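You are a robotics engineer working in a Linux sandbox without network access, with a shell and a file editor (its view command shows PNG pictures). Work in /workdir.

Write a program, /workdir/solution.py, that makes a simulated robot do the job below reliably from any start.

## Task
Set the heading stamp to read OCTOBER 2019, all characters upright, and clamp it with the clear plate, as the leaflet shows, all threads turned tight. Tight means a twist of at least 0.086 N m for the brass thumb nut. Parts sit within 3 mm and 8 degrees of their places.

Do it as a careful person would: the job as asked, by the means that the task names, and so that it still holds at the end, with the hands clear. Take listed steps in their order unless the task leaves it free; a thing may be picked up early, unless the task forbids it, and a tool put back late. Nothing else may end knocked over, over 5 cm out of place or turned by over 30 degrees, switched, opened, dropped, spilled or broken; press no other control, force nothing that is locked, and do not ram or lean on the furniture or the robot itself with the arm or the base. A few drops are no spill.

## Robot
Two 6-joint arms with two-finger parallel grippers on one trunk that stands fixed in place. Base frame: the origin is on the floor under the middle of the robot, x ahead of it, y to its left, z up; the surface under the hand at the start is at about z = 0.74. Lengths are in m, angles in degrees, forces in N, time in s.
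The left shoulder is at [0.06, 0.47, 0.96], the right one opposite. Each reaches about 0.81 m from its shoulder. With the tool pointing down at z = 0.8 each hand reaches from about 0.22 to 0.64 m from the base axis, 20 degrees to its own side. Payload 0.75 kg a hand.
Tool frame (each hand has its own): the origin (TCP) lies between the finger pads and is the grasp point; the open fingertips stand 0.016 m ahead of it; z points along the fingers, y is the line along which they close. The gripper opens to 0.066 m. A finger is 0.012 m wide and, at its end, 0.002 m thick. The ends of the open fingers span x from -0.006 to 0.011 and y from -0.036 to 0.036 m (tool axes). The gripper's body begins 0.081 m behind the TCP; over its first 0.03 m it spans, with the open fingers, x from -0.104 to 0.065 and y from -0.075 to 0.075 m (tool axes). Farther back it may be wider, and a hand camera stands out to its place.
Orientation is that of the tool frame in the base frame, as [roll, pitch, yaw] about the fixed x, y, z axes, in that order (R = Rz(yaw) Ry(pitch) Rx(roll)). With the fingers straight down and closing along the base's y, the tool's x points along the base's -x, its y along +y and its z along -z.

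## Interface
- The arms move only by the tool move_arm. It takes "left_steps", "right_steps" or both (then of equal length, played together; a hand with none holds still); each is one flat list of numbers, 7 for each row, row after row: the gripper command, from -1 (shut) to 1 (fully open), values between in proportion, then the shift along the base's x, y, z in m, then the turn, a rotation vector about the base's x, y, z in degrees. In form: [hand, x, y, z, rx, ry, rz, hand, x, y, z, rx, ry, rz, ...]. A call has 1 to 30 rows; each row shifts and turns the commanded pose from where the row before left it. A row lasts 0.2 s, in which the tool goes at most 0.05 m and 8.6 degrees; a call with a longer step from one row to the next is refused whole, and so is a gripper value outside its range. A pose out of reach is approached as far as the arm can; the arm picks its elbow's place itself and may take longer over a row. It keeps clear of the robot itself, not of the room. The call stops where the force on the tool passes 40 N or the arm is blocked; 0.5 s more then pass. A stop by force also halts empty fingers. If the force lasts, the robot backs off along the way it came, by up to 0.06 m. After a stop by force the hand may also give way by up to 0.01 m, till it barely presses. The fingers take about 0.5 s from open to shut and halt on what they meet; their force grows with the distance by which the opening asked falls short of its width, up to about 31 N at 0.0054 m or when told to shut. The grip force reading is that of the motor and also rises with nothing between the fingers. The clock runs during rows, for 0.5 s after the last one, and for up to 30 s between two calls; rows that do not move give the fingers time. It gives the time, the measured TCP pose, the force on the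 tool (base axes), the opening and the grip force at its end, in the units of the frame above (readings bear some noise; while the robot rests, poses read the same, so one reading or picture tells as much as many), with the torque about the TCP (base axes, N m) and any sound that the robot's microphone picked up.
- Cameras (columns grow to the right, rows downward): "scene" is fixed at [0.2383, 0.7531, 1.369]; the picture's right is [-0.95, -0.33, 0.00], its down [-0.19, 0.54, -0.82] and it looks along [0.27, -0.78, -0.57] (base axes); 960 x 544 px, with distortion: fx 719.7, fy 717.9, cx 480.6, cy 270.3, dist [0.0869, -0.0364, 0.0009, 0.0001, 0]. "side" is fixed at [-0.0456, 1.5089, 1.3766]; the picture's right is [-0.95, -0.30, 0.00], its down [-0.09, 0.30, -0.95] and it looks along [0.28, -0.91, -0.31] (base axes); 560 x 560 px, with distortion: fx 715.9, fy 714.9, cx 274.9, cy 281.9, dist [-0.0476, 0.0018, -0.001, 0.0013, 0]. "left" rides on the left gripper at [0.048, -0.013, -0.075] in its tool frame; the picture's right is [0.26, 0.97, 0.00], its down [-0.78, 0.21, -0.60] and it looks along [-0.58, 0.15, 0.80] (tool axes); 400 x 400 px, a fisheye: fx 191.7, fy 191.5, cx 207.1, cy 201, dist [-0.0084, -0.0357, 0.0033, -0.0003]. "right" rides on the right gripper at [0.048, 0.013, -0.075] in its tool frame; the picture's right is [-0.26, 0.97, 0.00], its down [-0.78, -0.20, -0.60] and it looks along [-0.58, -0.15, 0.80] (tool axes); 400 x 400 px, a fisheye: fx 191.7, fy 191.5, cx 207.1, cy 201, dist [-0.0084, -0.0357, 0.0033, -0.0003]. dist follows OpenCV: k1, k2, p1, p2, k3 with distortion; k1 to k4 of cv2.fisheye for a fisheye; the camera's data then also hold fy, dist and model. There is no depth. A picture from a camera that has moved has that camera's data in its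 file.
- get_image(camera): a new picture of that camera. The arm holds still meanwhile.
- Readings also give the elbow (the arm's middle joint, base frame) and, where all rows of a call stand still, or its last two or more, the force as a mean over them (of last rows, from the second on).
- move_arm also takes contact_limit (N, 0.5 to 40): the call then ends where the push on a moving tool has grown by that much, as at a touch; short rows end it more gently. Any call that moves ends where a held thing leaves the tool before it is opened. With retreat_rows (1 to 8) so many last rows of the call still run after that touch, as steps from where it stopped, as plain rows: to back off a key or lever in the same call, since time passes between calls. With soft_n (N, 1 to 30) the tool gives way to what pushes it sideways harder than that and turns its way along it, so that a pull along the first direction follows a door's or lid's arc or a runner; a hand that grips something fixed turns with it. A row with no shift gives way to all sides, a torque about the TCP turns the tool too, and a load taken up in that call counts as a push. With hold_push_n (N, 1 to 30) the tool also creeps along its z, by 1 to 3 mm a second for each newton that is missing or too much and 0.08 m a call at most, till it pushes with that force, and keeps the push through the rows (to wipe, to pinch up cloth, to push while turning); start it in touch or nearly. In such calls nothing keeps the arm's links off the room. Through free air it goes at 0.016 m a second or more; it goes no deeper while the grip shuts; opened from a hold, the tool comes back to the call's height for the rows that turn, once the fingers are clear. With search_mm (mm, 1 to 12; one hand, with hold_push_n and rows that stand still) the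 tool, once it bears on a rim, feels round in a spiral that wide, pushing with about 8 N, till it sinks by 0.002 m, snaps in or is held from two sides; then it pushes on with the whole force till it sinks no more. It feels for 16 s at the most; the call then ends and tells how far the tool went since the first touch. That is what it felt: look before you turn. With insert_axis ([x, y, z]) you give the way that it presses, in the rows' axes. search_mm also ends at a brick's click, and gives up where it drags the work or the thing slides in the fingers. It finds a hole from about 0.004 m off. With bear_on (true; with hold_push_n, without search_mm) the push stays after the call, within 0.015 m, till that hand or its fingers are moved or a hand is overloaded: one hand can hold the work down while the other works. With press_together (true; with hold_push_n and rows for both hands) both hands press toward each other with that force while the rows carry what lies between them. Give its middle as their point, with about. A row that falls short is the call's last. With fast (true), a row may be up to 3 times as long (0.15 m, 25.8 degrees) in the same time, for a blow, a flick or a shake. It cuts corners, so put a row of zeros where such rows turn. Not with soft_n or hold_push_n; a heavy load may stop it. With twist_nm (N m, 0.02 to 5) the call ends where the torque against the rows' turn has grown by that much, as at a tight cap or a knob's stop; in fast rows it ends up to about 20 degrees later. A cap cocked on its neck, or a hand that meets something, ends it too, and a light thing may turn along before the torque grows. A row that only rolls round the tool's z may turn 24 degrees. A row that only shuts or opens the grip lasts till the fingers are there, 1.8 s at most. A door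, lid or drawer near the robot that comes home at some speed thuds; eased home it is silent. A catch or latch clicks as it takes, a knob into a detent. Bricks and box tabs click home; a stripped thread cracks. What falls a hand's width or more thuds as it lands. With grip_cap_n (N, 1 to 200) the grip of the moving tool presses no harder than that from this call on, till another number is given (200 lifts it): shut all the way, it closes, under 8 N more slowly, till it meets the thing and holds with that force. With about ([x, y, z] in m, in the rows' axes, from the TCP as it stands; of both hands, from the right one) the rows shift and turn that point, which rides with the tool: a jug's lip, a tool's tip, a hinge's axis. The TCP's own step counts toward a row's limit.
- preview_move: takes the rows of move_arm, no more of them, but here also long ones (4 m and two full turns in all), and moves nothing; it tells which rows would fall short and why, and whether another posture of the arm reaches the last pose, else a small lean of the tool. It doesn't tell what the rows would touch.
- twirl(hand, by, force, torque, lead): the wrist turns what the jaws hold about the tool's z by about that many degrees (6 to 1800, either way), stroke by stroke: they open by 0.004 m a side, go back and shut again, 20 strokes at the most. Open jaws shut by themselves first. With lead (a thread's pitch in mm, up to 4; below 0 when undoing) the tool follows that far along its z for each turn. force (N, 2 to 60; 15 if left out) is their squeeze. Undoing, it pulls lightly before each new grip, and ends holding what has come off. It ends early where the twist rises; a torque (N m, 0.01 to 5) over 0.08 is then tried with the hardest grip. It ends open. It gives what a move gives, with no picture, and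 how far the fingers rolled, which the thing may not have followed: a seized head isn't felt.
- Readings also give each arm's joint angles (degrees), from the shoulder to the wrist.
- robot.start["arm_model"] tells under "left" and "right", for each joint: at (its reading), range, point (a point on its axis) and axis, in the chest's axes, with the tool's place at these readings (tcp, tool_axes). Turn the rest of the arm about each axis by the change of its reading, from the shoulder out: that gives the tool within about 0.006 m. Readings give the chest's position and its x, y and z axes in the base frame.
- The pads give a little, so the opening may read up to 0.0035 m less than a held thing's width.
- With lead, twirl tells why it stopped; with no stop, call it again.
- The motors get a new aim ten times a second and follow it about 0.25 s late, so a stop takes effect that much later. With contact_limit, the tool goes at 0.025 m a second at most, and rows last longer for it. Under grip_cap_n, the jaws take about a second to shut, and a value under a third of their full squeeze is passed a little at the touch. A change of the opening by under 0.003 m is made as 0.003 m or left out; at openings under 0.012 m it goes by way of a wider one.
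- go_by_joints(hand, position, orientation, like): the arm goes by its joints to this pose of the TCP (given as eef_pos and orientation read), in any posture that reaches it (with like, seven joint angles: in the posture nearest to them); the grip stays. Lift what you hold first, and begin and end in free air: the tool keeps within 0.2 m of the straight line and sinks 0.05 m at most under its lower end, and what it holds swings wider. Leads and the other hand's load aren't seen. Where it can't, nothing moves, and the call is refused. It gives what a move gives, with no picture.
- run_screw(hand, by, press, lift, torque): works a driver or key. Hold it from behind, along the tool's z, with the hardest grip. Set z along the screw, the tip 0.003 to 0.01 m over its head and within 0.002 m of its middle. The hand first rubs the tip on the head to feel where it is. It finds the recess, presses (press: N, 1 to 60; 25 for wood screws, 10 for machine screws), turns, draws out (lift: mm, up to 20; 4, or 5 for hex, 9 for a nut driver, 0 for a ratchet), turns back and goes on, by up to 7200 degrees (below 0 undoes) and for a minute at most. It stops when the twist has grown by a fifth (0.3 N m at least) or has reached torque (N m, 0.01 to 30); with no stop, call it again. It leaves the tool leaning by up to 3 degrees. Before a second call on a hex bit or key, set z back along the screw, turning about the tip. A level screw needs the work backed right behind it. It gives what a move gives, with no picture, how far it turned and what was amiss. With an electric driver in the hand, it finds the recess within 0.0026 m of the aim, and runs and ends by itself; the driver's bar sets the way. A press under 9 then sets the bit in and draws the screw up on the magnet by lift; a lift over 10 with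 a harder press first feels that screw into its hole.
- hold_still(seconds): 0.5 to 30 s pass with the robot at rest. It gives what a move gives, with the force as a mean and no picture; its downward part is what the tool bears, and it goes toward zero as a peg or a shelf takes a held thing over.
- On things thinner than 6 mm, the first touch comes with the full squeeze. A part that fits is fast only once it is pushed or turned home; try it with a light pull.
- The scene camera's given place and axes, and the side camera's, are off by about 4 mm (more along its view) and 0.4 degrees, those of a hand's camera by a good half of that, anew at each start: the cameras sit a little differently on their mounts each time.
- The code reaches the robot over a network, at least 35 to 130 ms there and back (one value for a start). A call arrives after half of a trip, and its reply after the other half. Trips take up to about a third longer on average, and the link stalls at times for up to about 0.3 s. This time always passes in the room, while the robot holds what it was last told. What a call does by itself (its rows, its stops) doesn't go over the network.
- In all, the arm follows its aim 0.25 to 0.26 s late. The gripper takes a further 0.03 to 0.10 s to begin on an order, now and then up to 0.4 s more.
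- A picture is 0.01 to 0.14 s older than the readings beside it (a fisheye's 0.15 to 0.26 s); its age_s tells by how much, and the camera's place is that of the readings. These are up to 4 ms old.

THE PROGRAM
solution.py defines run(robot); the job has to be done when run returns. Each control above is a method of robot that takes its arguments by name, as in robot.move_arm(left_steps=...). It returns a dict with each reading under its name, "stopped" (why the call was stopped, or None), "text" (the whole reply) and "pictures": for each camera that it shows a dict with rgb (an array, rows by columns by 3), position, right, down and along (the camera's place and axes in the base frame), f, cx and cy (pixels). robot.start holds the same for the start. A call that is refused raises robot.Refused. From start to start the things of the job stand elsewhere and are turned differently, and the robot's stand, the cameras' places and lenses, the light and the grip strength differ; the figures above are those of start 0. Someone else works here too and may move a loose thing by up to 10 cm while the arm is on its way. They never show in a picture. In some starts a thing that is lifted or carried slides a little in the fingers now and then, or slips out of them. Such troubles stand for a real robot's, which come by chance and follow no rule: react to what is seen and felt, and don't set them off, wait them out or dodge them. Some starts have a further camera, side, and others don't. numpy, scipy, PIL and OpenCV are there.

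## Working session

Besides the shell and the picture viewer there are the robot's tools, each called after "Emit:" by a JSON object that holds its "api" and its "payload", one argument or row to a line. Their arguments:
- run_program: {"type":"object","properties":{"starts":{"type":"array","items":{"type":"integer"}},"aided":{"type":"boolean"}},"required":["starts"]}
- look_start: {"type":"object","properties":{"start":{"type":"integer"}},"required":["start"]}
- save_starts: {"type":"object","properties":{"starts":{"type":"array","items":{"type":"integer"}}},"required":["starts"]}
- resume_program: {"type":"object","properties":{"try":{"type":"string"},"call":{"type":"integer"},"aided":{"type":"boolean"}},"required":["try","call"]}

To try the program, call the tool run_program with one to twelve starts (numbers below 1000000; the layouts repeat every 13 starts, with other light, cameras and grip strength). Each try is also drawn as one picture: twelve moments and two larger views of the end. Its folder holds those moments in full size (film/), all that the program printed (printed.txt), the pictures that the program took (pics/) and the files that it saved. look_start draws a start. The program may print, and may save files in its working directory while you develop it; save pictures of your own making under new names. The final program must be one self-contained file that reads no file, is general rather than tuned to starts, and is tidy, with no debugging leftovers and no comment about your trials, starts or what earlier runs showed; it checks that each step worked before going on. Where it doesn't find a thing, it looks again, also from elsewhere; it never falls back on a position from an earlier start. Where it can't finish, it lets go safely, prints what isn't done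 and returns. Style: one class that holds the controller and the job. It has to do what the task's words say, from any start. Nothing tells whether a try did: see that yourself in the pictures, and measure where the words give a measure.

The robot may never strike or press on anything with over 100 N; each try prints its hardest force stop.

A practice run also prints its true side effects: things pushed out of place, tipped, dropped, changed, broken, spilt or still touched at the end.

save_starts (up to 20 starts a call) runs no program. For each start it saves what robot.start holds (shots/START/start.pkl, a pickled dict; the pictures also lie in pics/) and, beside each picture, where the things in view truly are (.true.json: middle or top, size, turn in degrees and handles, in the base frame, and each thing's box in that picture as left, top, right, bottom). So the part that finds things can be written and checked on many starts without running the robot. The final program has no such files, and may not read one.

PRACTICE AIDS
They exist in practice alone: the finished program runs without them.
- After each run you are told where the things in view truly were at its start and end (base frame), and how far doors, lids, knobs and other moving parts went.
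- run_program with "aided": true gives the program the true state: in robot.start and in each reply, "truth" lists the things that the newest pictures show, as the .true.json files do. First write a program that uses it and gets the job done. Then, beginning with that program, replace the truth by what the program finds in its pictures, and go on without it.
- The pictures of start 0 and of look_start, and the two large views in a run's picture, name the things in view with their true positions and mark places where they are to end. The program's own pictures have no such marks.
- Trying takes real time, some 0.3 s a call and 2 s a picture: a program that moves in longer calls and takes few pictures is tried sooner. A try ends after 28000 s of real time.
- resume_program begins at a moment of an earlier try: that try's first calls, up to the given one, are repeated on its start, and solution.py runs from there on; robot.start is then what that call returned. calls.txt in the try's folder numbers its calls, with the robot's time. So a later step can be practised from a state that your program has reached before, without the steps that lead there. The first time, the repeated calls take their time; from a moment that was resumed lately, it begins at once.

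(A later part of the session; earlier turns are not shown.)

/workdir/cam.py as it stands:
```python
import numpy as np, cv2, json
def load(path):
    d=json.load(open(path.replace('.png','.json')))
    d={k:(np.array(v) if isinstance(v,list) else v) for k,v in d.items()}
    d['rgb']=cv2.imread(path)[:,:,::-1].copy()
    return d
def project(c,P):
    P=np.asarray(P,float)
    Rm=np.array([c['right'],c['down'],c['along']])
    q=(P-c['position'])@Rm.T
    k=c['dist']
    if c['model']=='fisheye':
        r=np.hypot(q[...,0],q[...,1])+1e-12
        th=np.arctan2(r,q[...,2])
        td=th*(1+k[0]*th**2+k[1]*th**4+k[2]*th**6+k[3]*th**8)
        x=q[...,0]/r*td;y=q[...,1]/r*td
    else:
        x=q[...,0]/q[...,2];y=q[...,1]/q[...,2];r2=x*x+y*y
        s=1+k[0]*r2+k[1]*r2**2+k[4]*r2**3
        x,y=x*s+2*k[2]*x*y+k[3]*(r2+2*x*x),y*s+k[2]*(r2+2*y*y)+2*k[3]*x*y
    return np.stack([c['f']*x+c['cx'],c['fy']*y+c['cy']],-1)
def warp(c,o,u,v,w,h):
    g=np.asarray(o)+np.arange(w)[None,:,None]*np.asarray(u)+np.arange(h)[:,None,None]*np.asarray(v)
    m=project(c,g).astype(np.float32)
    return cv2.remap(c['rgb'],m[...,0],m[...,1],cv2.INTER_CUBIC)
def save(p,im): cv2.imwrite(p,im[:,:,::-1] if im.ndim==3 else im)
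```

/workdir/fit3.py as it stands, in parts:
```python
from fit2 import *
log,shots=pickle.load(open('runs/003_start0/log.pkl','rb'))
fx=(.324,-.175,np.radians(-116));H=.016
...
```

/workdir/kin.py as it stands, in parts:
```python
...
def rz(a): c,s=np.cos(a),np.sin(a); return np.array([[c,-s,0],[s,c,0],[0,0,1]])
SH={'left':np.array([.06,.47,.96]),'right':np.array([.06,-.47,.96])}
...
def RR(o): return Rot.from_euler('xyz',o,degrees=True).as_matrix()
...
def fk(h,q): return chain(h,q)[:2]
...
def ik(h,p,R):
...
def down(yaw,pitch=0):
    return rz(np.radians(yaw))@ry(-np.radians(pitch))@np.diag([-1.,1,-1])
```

View /workdir/view/a.png

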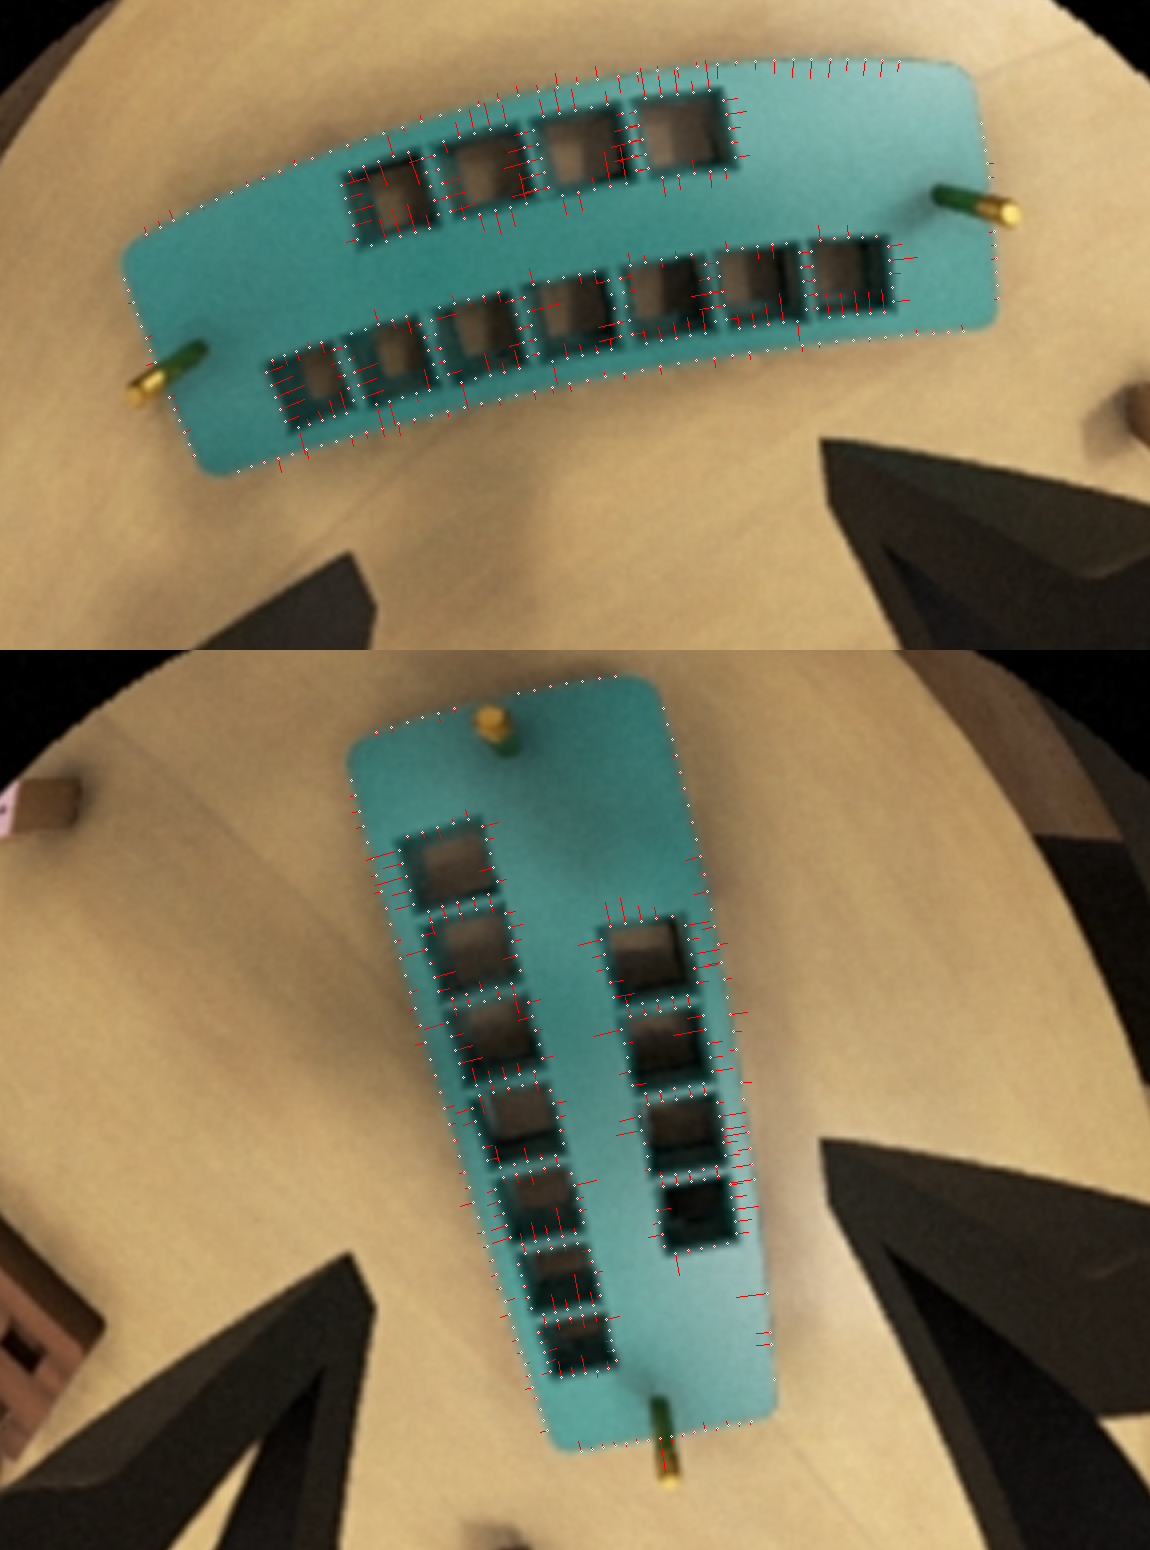

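```bash
cd /workdir; cat > body.py <<'E'
import pickle,time
def run(robot):
    st=robot.start
    cmd={h:(np.array(st[h+'_eef_pos']),RR(st[h+'_orientation'])) for h in SH}
    log=[];shots=[]
    last=[st]
    def rows(h,poses,g):
        out=[]
        for p,R in poses:
            out+=[g,*(np.array(p)-cmd[h][0]),*Rot.from_matrix(R@cmd[h][1].T).as_rotvec(degrees=True)];cmd[h]=(np.array(p),R)
        return [float(x) for x in out]
    def path(h,poses,g=1,tag='',**kw):
        r=robot.move_arm(**{h+'_steps':rows(h,poses,g)},**kw); last[0]=r
        log.append((tag,dict(cmd),{k:v for k,v in r.items() if k not in('pictures','text','truth')}))
        if r['stopped']: print(r['text'])
        return r
    def go(h,p,R,g=1,wait=0,tag='',step=.04,**kw):
        p0,R0=cmd[h]
        d=np.array(p)-p0; w=Rot.from_matrix(R@R0.T).as_rotvec()
        n=int(max(1,np.ceil(np.linalg.norm(d)/step),np.ceil(np.linalg.norm(w)/.14)))
        return path(h,[(p0+d*min(k/n,1),Rot.from_rotvec(w*min(k/n,1)).as_matrix()@R0) for k in range(1,n+1+wait)],g,tag,**kw)
    def shot(h,tag=''):
        r=robot.get_image(camera=h); shots.append((tag,h,r['pictures'][h],log[-1][2]))
    rng=np.random.default_rng(0)
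    h='right'
    go('left',[.3,.35,1.0],down(0))
    t=time.time()
    go(h,[.36,-.08,.86],down(30))
    q0=ik(h,*cmd[h]);S=np.array([1,1,-1,1,1,1])
    go(h,*fk(h,q0-np.radians(2)*S),tag='pre')
    for a in np.arange(0,2.01,.05): go(h,*fk(h,q0+np.radians(a)*S),tag='ramp')
    print('calls',time.time()-t)
    for k in range(12):
        q=q0+np.radians(rng.normal(0,2.,6))
        go(h,*fk(h,q-np.radians(2.5)*S),tag='pre')
        path(h,[fk(h,q+np.radians(a)*S) for a in np.linspace(-2,0,5)],tag='slow')
    for k in range(12):
        q=q0+np.radians(rng.normal(0,2.,6))
        go(h,*fk(h,q-np.radians(2.5)*S),tag='pre')
        path(h,[fk(h,q)],tag='fast')
    A=np.array([.6,1.8,1.4,1,1,1])*S
    for k in range(12):
        q=q0+np.radians(rng.normal(0,2.,6))
        path(h,[fk(h,q+np.radians(a)*A) for a in (1,1,-.8,-.8,.6,.6,-.45,-.45,.3,.3,-.2,-.2,0)],tag='dither')
    for k in range(12):
        q=q0+np.radians(rng.normal(0,2.,6))
        path(h,[fk(h,q+np.radians(a)*A) for a in (1,-1,1,-1,.8,-.8,.6,-.6,.4,-.4,.2,-.2,0)],tag='dither2')
    print('calls',time.time()-t,len(log))
    t=time.time()
    # drag the frame by a stud
    stud=np.array([.324,-.175,0])+.085*np.array([np.cos(np.radians(64)),np.sin(np.radians(64)),0])
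    def settle(p,R,g):
        for k in range(4):
            r=last[0]
            go(h,cmd[h][0]+p-r[h+'_eef_pos'],R,g)
    go(h,stud+[0,0,.85],down(64),g=0)
    go(h,stud+[0,0,.82],down(64),g=0);settle(stud+[0,0,.82],down(64),0);shot(h)
    go(h,cmd[h][0]-[0,0,.035],down(64),g=0,step=.01);settle(stud+[0,0,.785],down(64),0);shot(h)
    go(h,*cmd[h],g=-1,wait=3);shot(h);print(last[0]['text'])
    go(h,cmd[h][0]+[0,0,.06],down(64),g=-1,step=.01,wait=2);shot(h);print(last[0]['text']);shot('scene')
    go(h,cmd[h][0]+[-.04,.03,0],down(110),g=-1,step=.01,wait=2);shot(h);shot('scene')
    go(h,cmd[h][0]+[0,0,-.06],down(110),g=-1,step=.01,wait=2);shot(h)
    go(h,*cmd[h],g=0,wait=3)
    go(h,cmd[h][0]+[0,0,.1],down(110),g=0)
    print('pics',time.time()-t,len(log))
    pickle.dump((log,shots),open('log.pkl','wb'))
E
cat kin.py body.py > solution.py
```

```text
(no output)
```

Emit:
{"api": "run_program", "payload": {
  "starts": [0]
}}

```text
start 0: the program crashed; ended at 89 s after 93 calls; force stops 0; side effects: none; picture: runs/004_start0/film.png
truly, at the start (base frame, m): stamp frame middle [0.324, -0.175, 0.765], turned -116.0 degrees; letter o peg middle [0.549, 0.023, 0.756], turned -18.0 degrees; letter c peg middle [0.443, 0.036, 0.756], turned 69.0 degrees; letter t peg middle [0.538, 0.298, 0.756], turned -125.0 degrees; letter o peg middle [0.417, 0.164, 0.756], turned -120.0 degrees; letter b peg middle [0.38, 0.113, 0.756], turned -128.0 degrees; letter e peg middle [0.665, 0.231, 0.756], turned 143.0 degrees; letter r peg middle [0.681, 0.324, 0.756], turned -52.0 degrees; figure two peg middle [0.519, -0.029, 0.756], turned -91.0 degrees; figure zero peg middle [0.453, -0.058, 0.756], turned 158.0 degrees; figure one peg middle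 [0.372, -0.342, 0.756], turned 42.0 degrees; figure nine peg middle [0.61, -0.235, 0.756], turned 119.0 degrees; clear clamp plate middle [0.607, -0.063, 0.753], turned 92.0 degrees; brass thumb nut middle [0.5, -0.173, 0.747], turned -3.0 degrees; brass thumb nut middle [0.691, -0.216, 0.747], turned 139.0 degrees; letter m peg middle [0.528, 0.103, 0.764], turned -90.0 degrees
truly, at the end (base frame, m): stamp frame middle [0.324, -0.175, 0.765], turned -116.0 degrees; letter o peg middle [0.549, 0.023, 0.756], turned -18.0 degrees; letter c peg middle [0.443, 0.036, 0.756], turned 69.0 degrees; letter t peg middle [0.538, 0.298, 0.756], turned -125.0 degrees; letter o peg middle [0.417, 0.164, 0.756], turned -120.0 degrees; letter b peg middle [0.38, 0.113, 0.756], turned -128.0 degrees; letter e peg middle [0.665, 0.231, 0.756], turned 143.0 degrees; letter r peg middle [0.681, 0.324, 0.756], turned -52.0 degrees; figure two peg middle [0.519, -0.029, 0.756], turned -91.0 degrees; figure zero peg middle [0.453, -0.058, 0.756], turned 158.0 degrees; figure one peg middle [0.372, -0.342, 0.756], turned 42.0 degrees; figure nine peg middle [0.61, -0.235, 0.756], turned 119.0 degrees; clear clamp plate middle [0.607, -0.063, 0.753], turned 92.0 degrees; brass thumb nut middle [0.5, -0.173, 0.747], turned -3.0 degrees; brass thumb nut middle [0.691, -0.216, 0.747], turned 139.0 degrees; figure eight peg middle [0.551, -0.243, 0.764], turned -90.0 degrees
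calls 23.684547185897827
Traceback (most recent call last):
  File "solution.py", line 79, in run
    path(h,[fk(h,q+np.radians(a)*A) for a in (1,1,-.8,-.8,.6,.6,-.45,-.45,.3,.3,-.2,-.2,0)],tag='dither')
    ~~~~^^^^^^^^^^^^^^^^^^^^^^^^^^^^^^^^^^^^^^^^^^^^^^^^^^^^^^^^^^^^^^^^^^^^^^^^^^^^^^^^^^^^^^^^^^^^^^^^^
  File "solution.py", line 48, in path
    r=robot.move_arm(**{h+'_steps':rows(h,poses,g)},**kw); last[0]=r
Refused: row 1 steps farther than a row can; nothing moved
```

```bash
cd /workdir; grep -v "left_\|chest" runs/004_start0/printed.txt; python3 - <<'E'
import pickle
from kin import *
from cam import *
np.set_printoptions(linewidth=200,suppress=True,precision=2)
log,shots=pickle.load(open('runs/004_start0/log.pkl','rb'))
h='right';D={}
for tag,cmd,r in log:
    qc=ik(h,*cmd[h]);q=ik(h,r[h+'_eef_pos'],RR(r[h+'_orientation']))
    B=rz(q[0]).T
    D.setdefault(tag,[]).append(np.r_[np.degrees(qc-q),B@(cmd[h][0]-r[h+'_eef_pos'])*1e3])
print(np.array(D['ramp'])[::2])
for t in D: print(t,np.mean(D[t],0),np.std(D[t],0))
ims=[cv2.resize(s[2]['rgb'],(600,600),interpolation=cv2.INTER_CUBIC) for s in [shots[i] for i in (1,2,3)]]
save('view/b.png',np.vstack([np.hstack(ims[:3]),np.hstack([shots[4][2]['rgb'][:,:900],shots[6][2]['rgb'][:,:900]])]))
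E
```

```text
calls 23.684547185897827
Traceback (most recent call last):
  File "solution.py", line 79, in run
    path(h,[fk(h,q+np.radians(a)*A) for a in (1,1,-.8,-.8,.6,.6,-.45,-.45,.3,.3,-.2,-.2,0)],tag='dither')
    ~~~~^^^^^^^^^^^^^^^^^^^^^^^^^^^^^^^^^^^^^^^^^^^^^^^^^^^^^^^^^^^^^^^^^^^^^^^^^^^^^^^^^^^^^^^^^^^^^^^^^
  File "solution.py", line 48, in path
    r=robot.move_arm(**{h+'_steps':rows(h,poses,g)},**kw); last[0]=r
Refused: row 1 steps farther than a row can; nothing movedTraceback (most recent call last):
  File "<stdin>", line 5, in <module>
FileNotFoundError: [Errno 2] No such file or directory: 'runs/004_start0/log.pkl'
```

View /workdir/view/b.png

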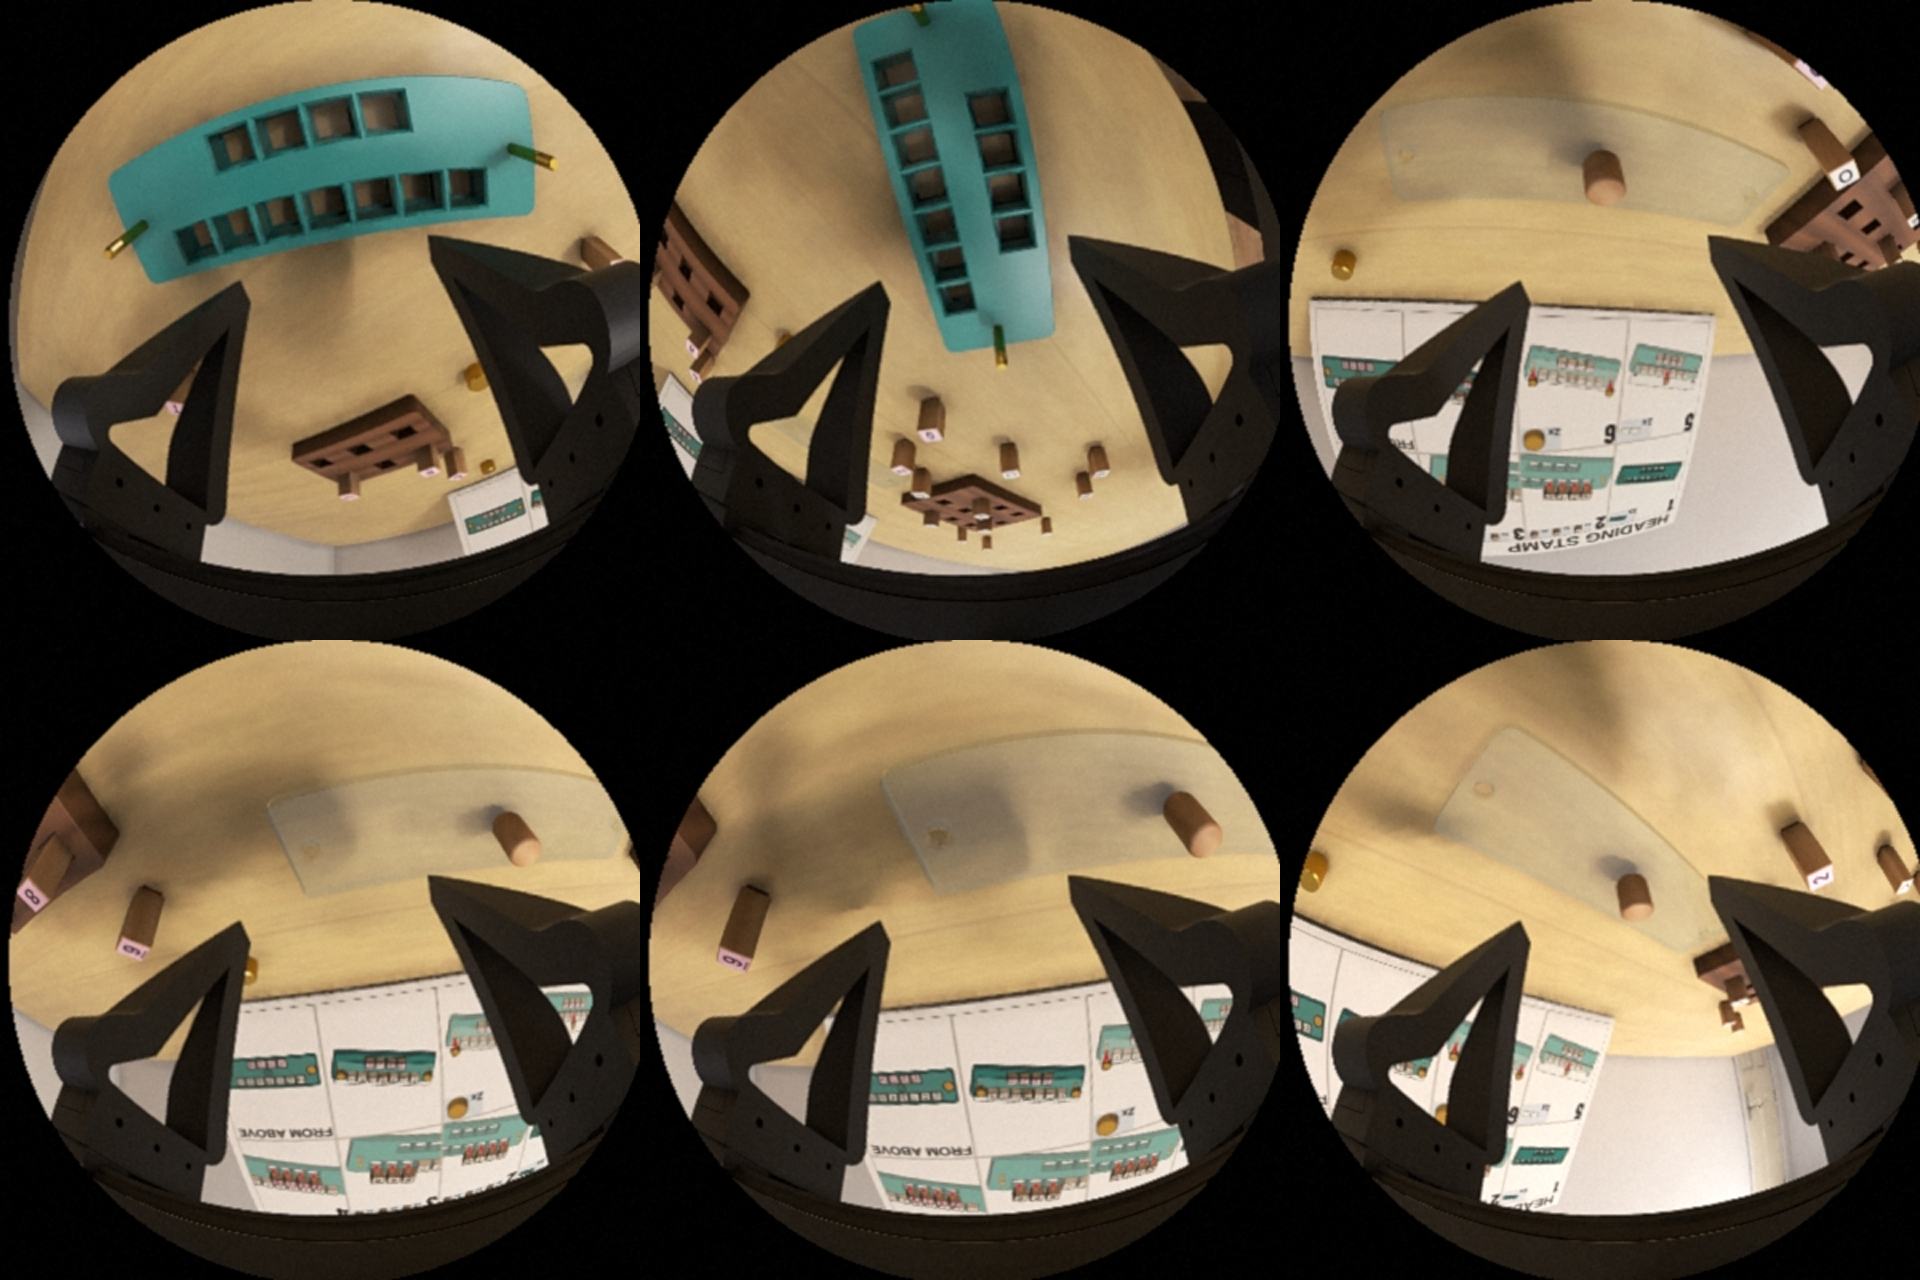

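```bash
cd /workdir; python3 - <<'E'
s=open('body.py').read()
s=s.replace("        path(h,[fk(h,q+np.radians(a)*A) for a in (1,1","        go(h,*fk(h,q),tag='pre')\n        path(h,[fk(h,q+np.radians(a)*A) for a in (1,1")
s=s.replace("        path(h,[fk(h,q+np.radians(a)*A) for a in (1,-1","        go(h,*fk(h,q),tag='pre')\n        path(h,[fk(h,q+np.radians(a)*A) for a in (1,-1")
open('body.py','w').write(s)
E
cat kin.py body.py > solution.py
```

```text
(no output)
```

Emit:
{"api": "run_program", "payload": {
  "starts": [0]
}}

```text
start 0: the program ran to its end; ended at 211 s after 165 calls; force stops 0; side effects: none; picture: runs/005_start0/film.png
truly, at the start (base frame, m): stamp frame middle [0.324, -0.175, 0.765], turned -116.0 degrees; letter o peg middle [0.549, 0.023, 0.756], turned -18.0 degrees; letter c peg middle [0.443, 0.036, 0.756], turned 69.0 degrees; letter t peg middle [0.538, 0.298, 0.756], turned -125.0 degrees; letter o peg middle [0.417, 0.164, 0.756], turned -120.0 degrees; letter b peg middle [0.38, 0.113, 0.756], turned -128.0 degrees; letter e peg middle [0.665, 0.231, 0.756], turned 143.0 degrees; letter r peg middle [0.681, 0.324, 0.756], turned -52.0 degrees; figure two peg middle [0.519, -0.029, 0.756], turned -91.0 degrees; figure zero peg middle [0.453, -0.058, 0.756], turned 158.0 degrees; figure one peg middle [0.372, -0.342, 0.756], turned 42.0 degrees; figure nine peg middle [0.61, -0.235, 0.756], turned 119.0 degrees; clear clamp plate middle [0.607, -0.063, 0.753], turned 92.0 degrees; brass thumb nut middle [0.5, -0.173, 0.747], turned -3.0 degrees; brass thumb nut middle [0.691, -0.216, 0.747], turned 139.0 degrees; letter m peg middle [0.528, 0.103, 0.764], turned -90.0 degrees
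truly, at the end (base frame, m): stamp frame middle [0.305, -0.148, 0.765], turned -100.0 degrees; letter o peg middle [0.549, 0.023, 0.756], turned -18.0 degrees; letter c peg middle [0.443, 0.036, 0.756], turned 69.0 degrees; letter t peg middle [0.538, 0.298, 0.756], turned -125.0 degrees; letter o peg middle [0.417, 0.164, 0.756], turned -120.0 degrees; letter b peg middle [0.38, 0.113, 0.756], turned -128.0 degrees; letter e peg middle [0.665, 0.231, 0.756], turned 143.0 degrees; letter r peg middle [0.681, 0.324, 0.756], turned -52.0 degrees; figure two peg middle [0.519, -0.029, 0.756], turned -91.0 degrees; figure zero peg middle [0.453, -0.058, 0.756], turned 158.0 degrees; figure one peg middle [0.372, -0.342, 0.756], turned 42.0 degrees; figure nine peg middle [0.61, -0.235, 0.756], turned 119.0 degrees; clear clamp plate middle [0.607, -0.063, 0.753], turned 92.0 degrees; brass thumb nut middle [0.5, -0.173, 0.747], turned -3.0 degrees; brass thumb nut middle [0.691, -0.216, 0.747], turned 139.0 degrees; letter m peg middle [0.528, 0.103, 0.764], turned -90.0 degrees
calls 20.664734601974487
calls 106.44361352920532 140
time_s: 200.3
left_eef_pos: [0.2983, 0.3499, 1.0046]
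left_orientation: [-179.7, 0.0, -179.8]
left_wrist_force: [-0.5, -0.6, -0.6]
left_mean force: [-0.1, -0.08, 0.19]
left_wrist_torque: [-0.03, 0.0, 0.02]
left_gripper_width: 0.0659
left_grip_force: 0.0
left_joint angles: [26.5, -16.4, 0.0, 118.0, 0.3, 78.3, 26.7]
left_elbow: [0.0351, 0.4819, 1.265]
right_eef_pos: [0.3607, -0.0995, 0.7841]
right_orientation: [178.7, -0.6, -116.2]
right_wrist_force: [-6.7, -9.1, 1.9]
right_mean force: [-7.33, -9.12, 1.98]
right_wrist_torque: [0.31, -0.2, -0.04]
right_gripper_width: 0.0057
right_grip_force: 31.2
right_joint angles: [50.5, 38.9, 0.0, 86.2, 1.3, 55.8, -14.2]
right_elbow: [0.209, -0.289, 1.1561]
right joints allow a turn about the tool's z of: [190.0, -160.0]
chest position: [-0.0001, -0.0, 0.9601]
chest axes: [[1.0, 0.0, 0.0], [0.0, 1.0, 0.0], [0.0, 0.0, 1.0]]
time_s: 202.8
left_eef_pos: [0.2983, 0.3499, 1.0046]
left_orientation: [-179.7, 0.0, -179.8]
left_wrist_force: [1.1, -0.4, -0.4]
left_mean force: [-0.08, -0.2, 0.06]
left_wrist_torque: [0.0, 0.02, 0.03]
left_gripper_width: 0.0659
left_grip_force: 0.0
left_joint angles: [26.5, -16.4, 0.0, 118.0, 0.3, 78.3, 26.6]
left_elbow: [0.0351, 0.4819, 1.265]
right_eef_pos: [0.3565, -0.1054, 0.8213]
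right_orientation: [178.2, -3.5, -116.4]
right_wrist_force: [3.5, 2.7, -14.7]
right_mean force: [1.74, 1.31, -15.69]
right_wrist_torque: [0.16, -0.22, -0.1]
right_gripper_width: 0.0057
right_grip_force: 30.9
right_joint angles: [50.5, 35.5, 0.0, 84.2, 1.1, 64.1, -13.6]
right_elbow: [0.202, -0.2979, 1.1699]
right joints allow a turn about the tool's z of: [190.0, -160.0]
chest position: [-0.0001, -0.0001, 0.9601]
chest axes: [[1.0, 0.0, 0.0], [0.0, 1.0, 0.0001], [0.0, -0.0001, 1.0]]
pics 25.747783660888672 157
```

```bash
cd /workdir; rm view/b.png; grep -v "left_\|chest" runs/005_start0/printed.txt; python3 - <<'E'
import pickle
from kin import *
from cam import *
np.set_printoptions(linewidth=200,suppress=True,precision=2)
log,shots=pickle.load(open('runs/005_start0/log.pkl','rb'))
h='right';D={}
for tag,cmd,r in log:
    qc=ik(h,*cmd[h]);q=ik(h,r[h+'_eef_pos'],RR(r[h+'_orientation']))
    B=rz(q[0]).T
    D.setdefault(tag,[]).append(np.r_[np.degrees(qc-q),B@(cmd[h][0]-r[h+'_eef_pos'])*1e3])
print(np.array(D['ramp'])[10:])
for t in D: print(t,np.mean(D[t],0),np.std(D[t],0))
ims=[cv2.resize(s[2]['rgb'],(500,500),interpolation=cv2.INTER_CUBIC) for s in [shots[i] for i in (1,2,3)]]
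save('view/b.png',np.vstack([np.hstack(ims[:3]),np.hstack([shots[4][2]['rgb'][:400,200:950],shots[6][2]['rgb'][:400,200:950]])]))
E
```

```text
calls 20.664734601974487
calls 106.44361352920532 140
time_s: 200.3
right_eef_pos: [0.3607, -0.0995, 0.7841]
right_orientation: [178.7, -0.6, -116.2]
right_wrist_force: [-6.7, -9.1, 1.9]
right_mean force: [-7.33, -9.12, 1.98]
right_wrist_torque: [0.31, -0.2, -0.04]
right_gripper_width: 0.0057
right_grip_force: 31.2
right_joint angles: [50.5, 38.9, 0.0, 86.2, 1.3, 55.8, -14.2]
right_elbow: [0.209, -0.289, 1.1561]
right joints allow a turn about the tool's z of: [190.0, -160.0]
time_s: 202.8
right_eef_pos: [0.3565, -0.1054, 0.8213]
right_orientation: [178.2, -3.5, -116.4]
right_wrist_force: [3.5, 2.7, -14.7]
right_mean force: [1.74, 1.31, -15.69]
right_wrist_torque: [0.16, -0.22, -0.1]
right_gripper_width: 0.0057
right_grip_force: 30.9
right_joint angles: [50.5, 35.5, 0.0, 84.2, 1.1, 64.1, -13.6]
right_elbow: [0.202, -0.2979, 1.1699]
right joints allow a turn about the tool's z of: [190.0, -160.0]
pics 25.747783660888672 157
[[ 0.26  0.63 -1.09 -0.3   0.51  0.27  3.15  1.29 -0.18]
 [ 0.23  0.67 -1.11 -0.25  0.55  0.24  3.07  1.18 -0.36]
 [ 0.24  0.8  -1.21 -0.2   0.56  0.25  3.32  1.45 -1.05]
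 [ 0.28  0.81 -1.24 -0.59  0.69  0.26  2.98  0.51 -1.04]
 [ 0.34  0.77 -1.24 -0.58  0.69  0.34  3.05  1.03 -0.73]
 [ 0.33  0.84 -1.34 -0.53  0.77  0.42  3.2   1.1  -0.81]
 [ 0.33  0.74 -1.26 -0.47  0.63  0.32  3.45  1.37 -0.3 ]
 [ 0.31  0.74 -1.2  -0.42  0.62  0.3   3.16  1.35 -0.58]
 [ 0.25  0.8  -1.29 -0.37  0.7   0.25  3.25  1.   -0.67]
 [ 0.3   0.82 -1.32 -0.32  0.75  0.29  3.18  1.53 -0.76]
 [ 0.25  0.83 -1.28 -0.27  0.77  0.24  2.93  1.3  -0.94]
 [ 0.18  0.61 -1.13 -0.4   0.52  0.24  3.36  0.32  0.17]
 [ 0.24  0.64 -1.14 -0.59  0.53  0.29  3.26  0.22 -0.11]
 [ 0.3   0.67 -1.14 -0.54  0.56  0.34  3.13  0.83 -0.3 ]
 [ 0.24  0.66 -1.07 -0.49  0.54  0.39  2.79  0.54 -0.59]
 [ 0.32  0.73 -1.16 -0.54  0.65  0.49  2.78  0.99 -0.77]
 [ 0.33  0.7  -1.23 -0.48  0.58  0.51  3.46  1.34 -0.16]
 [ 0.33  0.61 -1.09 -0.37  0.45  0.38  3.29  1.67 -0.04]
 [ 0.21  0.53 -0.98 -0.32  0.47  0.36  2.78  0.76  0.07]
 [ 0.19  0.58 -1.   -0.28  0.5   0.34  2.71  0.79 -0.21]
 [ 0.25  0.58 -0.95 -0.71  0.48  0.38  2.48 -0.15 -0.5 ]
 [ 0.29  0.6  -0.99 -0.66  0.55  0.42  2.4   0.38 -0.48]
 [ 0.28  0.65 -1.03 -0.61  0.59  0.51  2.4   0.47 -0.67]
 [ 0.25  0.49 -0.9  -0.59  0.36  0.48  2.77  0.22  0.05]
 [ 0.24  0.49 -0.84 -0.54  0.35  0.58  2.49  0.35 -0.23]
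 [ 0.17  0.52 -0.86 -0.5   0.39  0.5   2.4  -0.12 -0.42]
 [ 0.2   0.55 -0.87 -0.45  0.42  0.53  2.3   0.28 -0.6 ]
 [ 0.11  0.61 -0.92 -0.4   0.47  0.44  2.33 -0.35 -0.89]
 [ 0.15  0.65 -0.95 -0.35  0.51  0.48  2.25  0.18 -1.07]
 [ 0.18  0.68 -1.   -0.3   0.57  0.52  2.23  0.64 -1.15]
 [ 0.13  0.5  -0.9  -0.29  0.39  0.47  2.63  0.16 -0.04]]
 [ 0.26 -0.28  0.45 -1.2  -1.18  0.69  1.76 -1.42  0.24] [0.21 0.93 0.6  0.37 0.5  0.27 3.68 2.   7.91]
pre [ 0.11 -0.57 -0.26 -0.9  -0.09  0.41  2.68 -1.91  6.32] [0.13 0.85 0.5  0.25 0.31 0.2  2.31 1.16 6.31]
ramp [ 0.25  0.67 -1.07 -0.43  0.5   0.43  2.94  0.79 -0.64] [0.07 0.1  0.14 0.13 0.14 0.15 0.38 0.57 0.5 ]
slow [ 0.17  0.48 -0.84 -0.57  0.29  0.44  2.78 -0.36 -0.14] [0.09 0.12 0.18 0.12 0.19 0.2  0.4  0.45 0.54]
fast [-0.03  0.56 -0.95 -0.49  0.37  0.53  3.03 -1.83 -0.23] [0.07 0.08 0.14 0.12 0.15 0.17 0.33 0.49 0.48]
dither [ 0.08 -0.4  -0.38 -0.79  0.08  0.42  2.49 -1.82  5.29] [0.09 0.14 0.18 0.12 0.17 0.14 0.92 0.58 1.68]
dither2 [ 0.13 -0.49 -0.31 -0.75 -0.    0.47  2.5  -1.22  5.83] [0.04 0.13 0.14 0.1  0.13 0.17 0.77 0.44 1.35]
```

View /workdir/view/b.png

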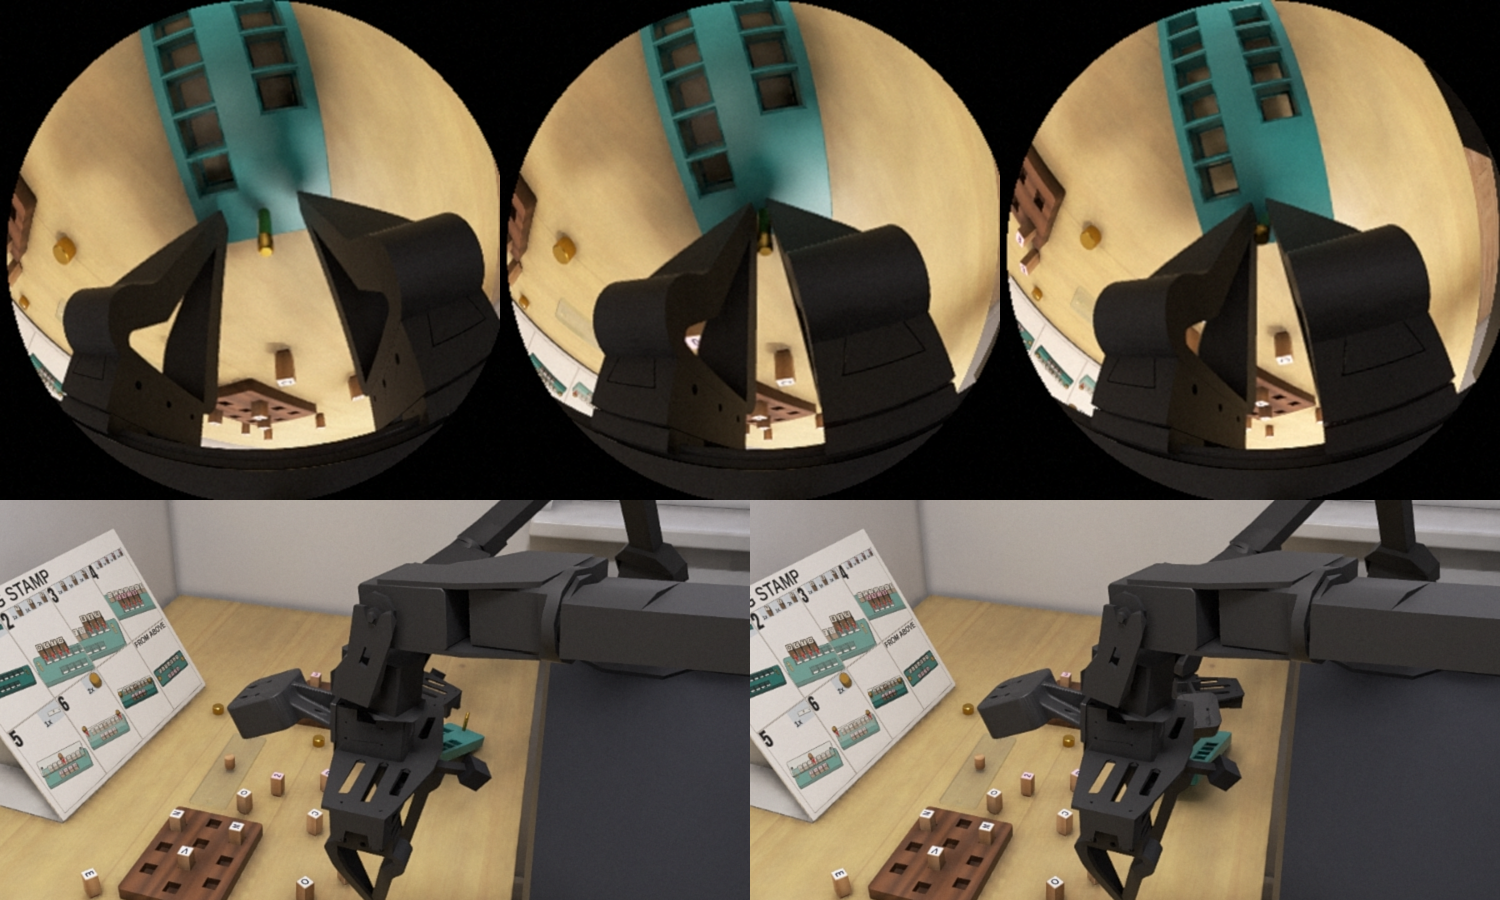

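```bash
cd /workdir; python3 - <<'E'
import pickle
from kin import *
from cam import *
log,shots=pickle.load(open('runs/005_start0/log.pkl','rb'))
def grid(im,x0,y0,s):
    im=(255*(im/255.)**.6).astype(np.uint8).copy()
    for k in range(-300,300,20):
        u=int((k/1e3-x0)/s);v=int((k/1e3-y0)/s)
        cv2.line(im,(u,0),(u,2000),(0,200,0),1);cv2.putText(im,str(k),(u+2,12),0,.4,(255,0,0))
        cv2.line(im,(0,v),(2000,v),(0,200,0),1);cv2.putText(im,str(k),(2,v-2),0,.4,(255,0,0))
    return im
out=[];s=.0004
st=pickle.load(open('shots/0/start.pkl','rb'))
for c,r,h,ax in ((st['pictures']['side'],st,'left',0),(shots[4][2],shots[4][3],'left',0)):
    p=np.array(r[h+'_eef_pos']);R=RR(r[h+'_orientation'])
    print('cam in tool',R.T@(c['position']-p))
    out.append(grid(warp(c,p+R[:,ax]*-.18+R[:,2]*-.22,R[:,ax]*s,R[:,2]*s,720,640),-.18,-.22,s))
save('view/a.png',np.hstack(out))
for i in range(13):
    st=pickle.load(open(f'shots/{i}/start.pkl','rb'))
    print(i,[ (RR(st[h+'_orientation']).T@(st['pictures']['side']['position']-st[h+'_eef_pos'])).round(2) for h in SH],st['pictures']['side']['f'])
E
```

```text
cam in tool [ 0.38689469  1.38905428 -0.31587308]
cam in tool [ 0.0585922   0.40149347 -0.36650723]
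0 [array([ 0.39,  1.39, -0.32]), array([ 0.37,  1.65, -0.37])] 715.9
1 [array([ 0.2 ,  0.57, -0.23]), array([ 0.3 ,  0.97, -0.26])] 669.9
2 [array([ 0.08,  0.97, -0.19]), array([ 0.05,  1.23, -0.19])] 697.1
3 [array([ 0.18,  0.71, -0.17]), array([ 0.17,  0.99, -0.16])] 535.5
4 [array([ 0.27,  0.52, -0.22]), array([ 0.29,  0.86, -0.19])] 638.1
5 [array([ 0.51,  0.85, -0.37]), array([ 0.5 ,  1.14, -0.3 ])] 670.4
6 [array([ 0.19, -0.53, -1.09]), array([ 0.23, -0.24, -1.07])] 710.4
7 [array([ 0.26,  0.95, -0.31]), array([ 0.25,  1.25, -0.27])] 715.9
8 [array([ 0.26,  0.6 , -0.08]), array([ 0.28,  0.91, -0.11])] 661.6
9 [array([ 0.39,  1.43, -0.21]), array([ 0.52,  1.73, -0.33])] 715.9
10 [array([ 0.32,  0.55, -0.14]), array([ 0.31,  0.85, -0.19])] 703.8
11 [array([-0.47,  0.87, -0.32]), array([-0.34,  1.24, -0.36])] 713.1
12 [array([ 0.3 ,  0.65, -0.17]), array([ 0.26,  1.02, -0.1 ])] 715.9
```

View /workdir/view/a.png

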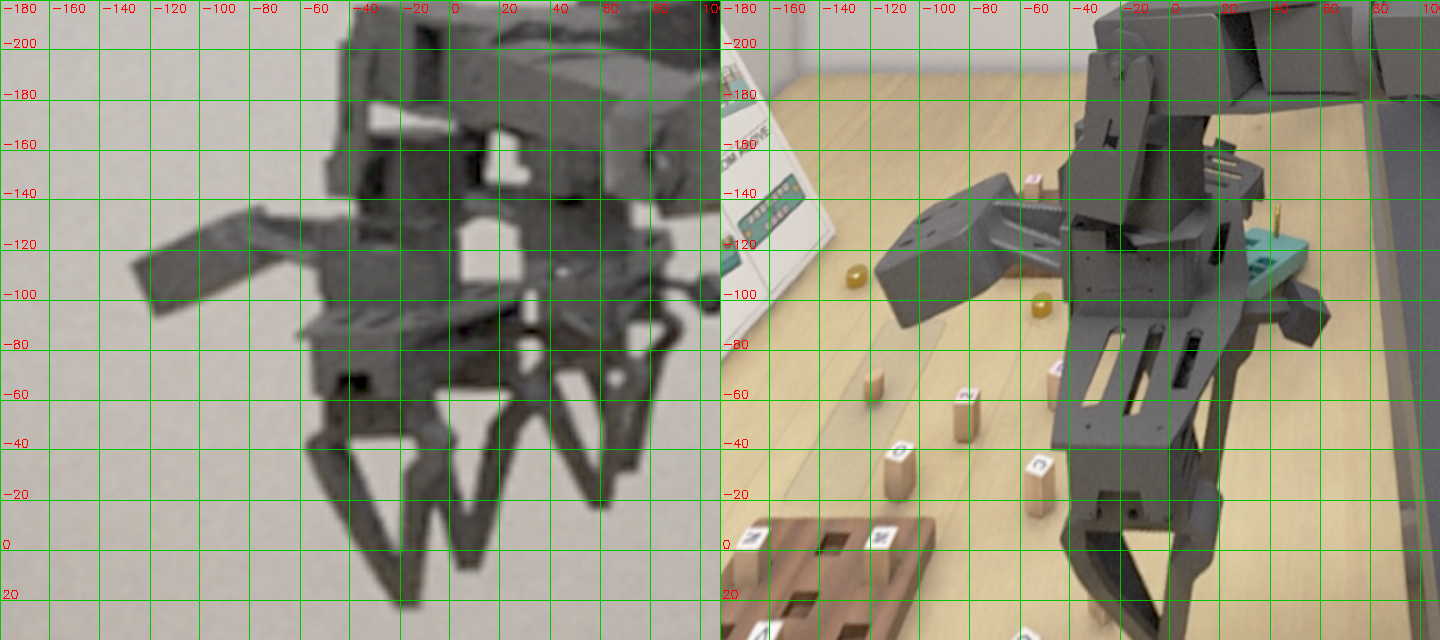

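```bash
cd /workdir; python3 - <<'E'
import pickle
from kin import *
from cam import *
log,shots=pickle.load(open('runs/003_start0/log.pkl','rb'))
def grid(im,x0,y0,s):
    im=(255*(im/255.)**.5).astype(np.uint8).copy()
    for k in range(-300,300,10):
        u=int((k/1e3-x0)/s);v=int((k/1e3-y0)/s)
        cv2.line(im,(u,0),(u,2000),(0,200,0),1);cv2.putText(im,str(k),(u+2,12),0,.4,(255,0,0))
        cv2.line(im,(0,v),(2000,v),(0,200,0),1);cv2.putText(im,str(k),(2,v-2),0,.4,(255,0,0))
    return im
out=[];s=.00016
tag,h,c,r=shots[18]
p=np.array(r[h+'_eef_pos']);R=RR(r[h+'_orientation'])
print(R.T@(c['position']-p),(R.T@np.array([c['right'],c['down'],c['along']]).T).T.round(4))
for y in(-.033,.033):
    out.append(grid(warp(c,p+R@[-.04,y,-.08],R[:,0]*s,R[:,2]*s,500,660),-.04,-.08,s))
# seen from the front: plane x=0.004
out.append(grid(warp(c,p+R@[.006,-.01,-.08],R[:,1]*s,R[:,2]*s,500,660),-.01,-.08,s))
save('view/a.png',np.hstack(out))
E
```

```text
[ 0.04754807  0.01243785 -0.07469606] [[-0.2559  0.9666  0.0011]
 [-0.7767 -0.2047 -0.5956]
 [-0.5755 -0.1534  0.8033]]
```

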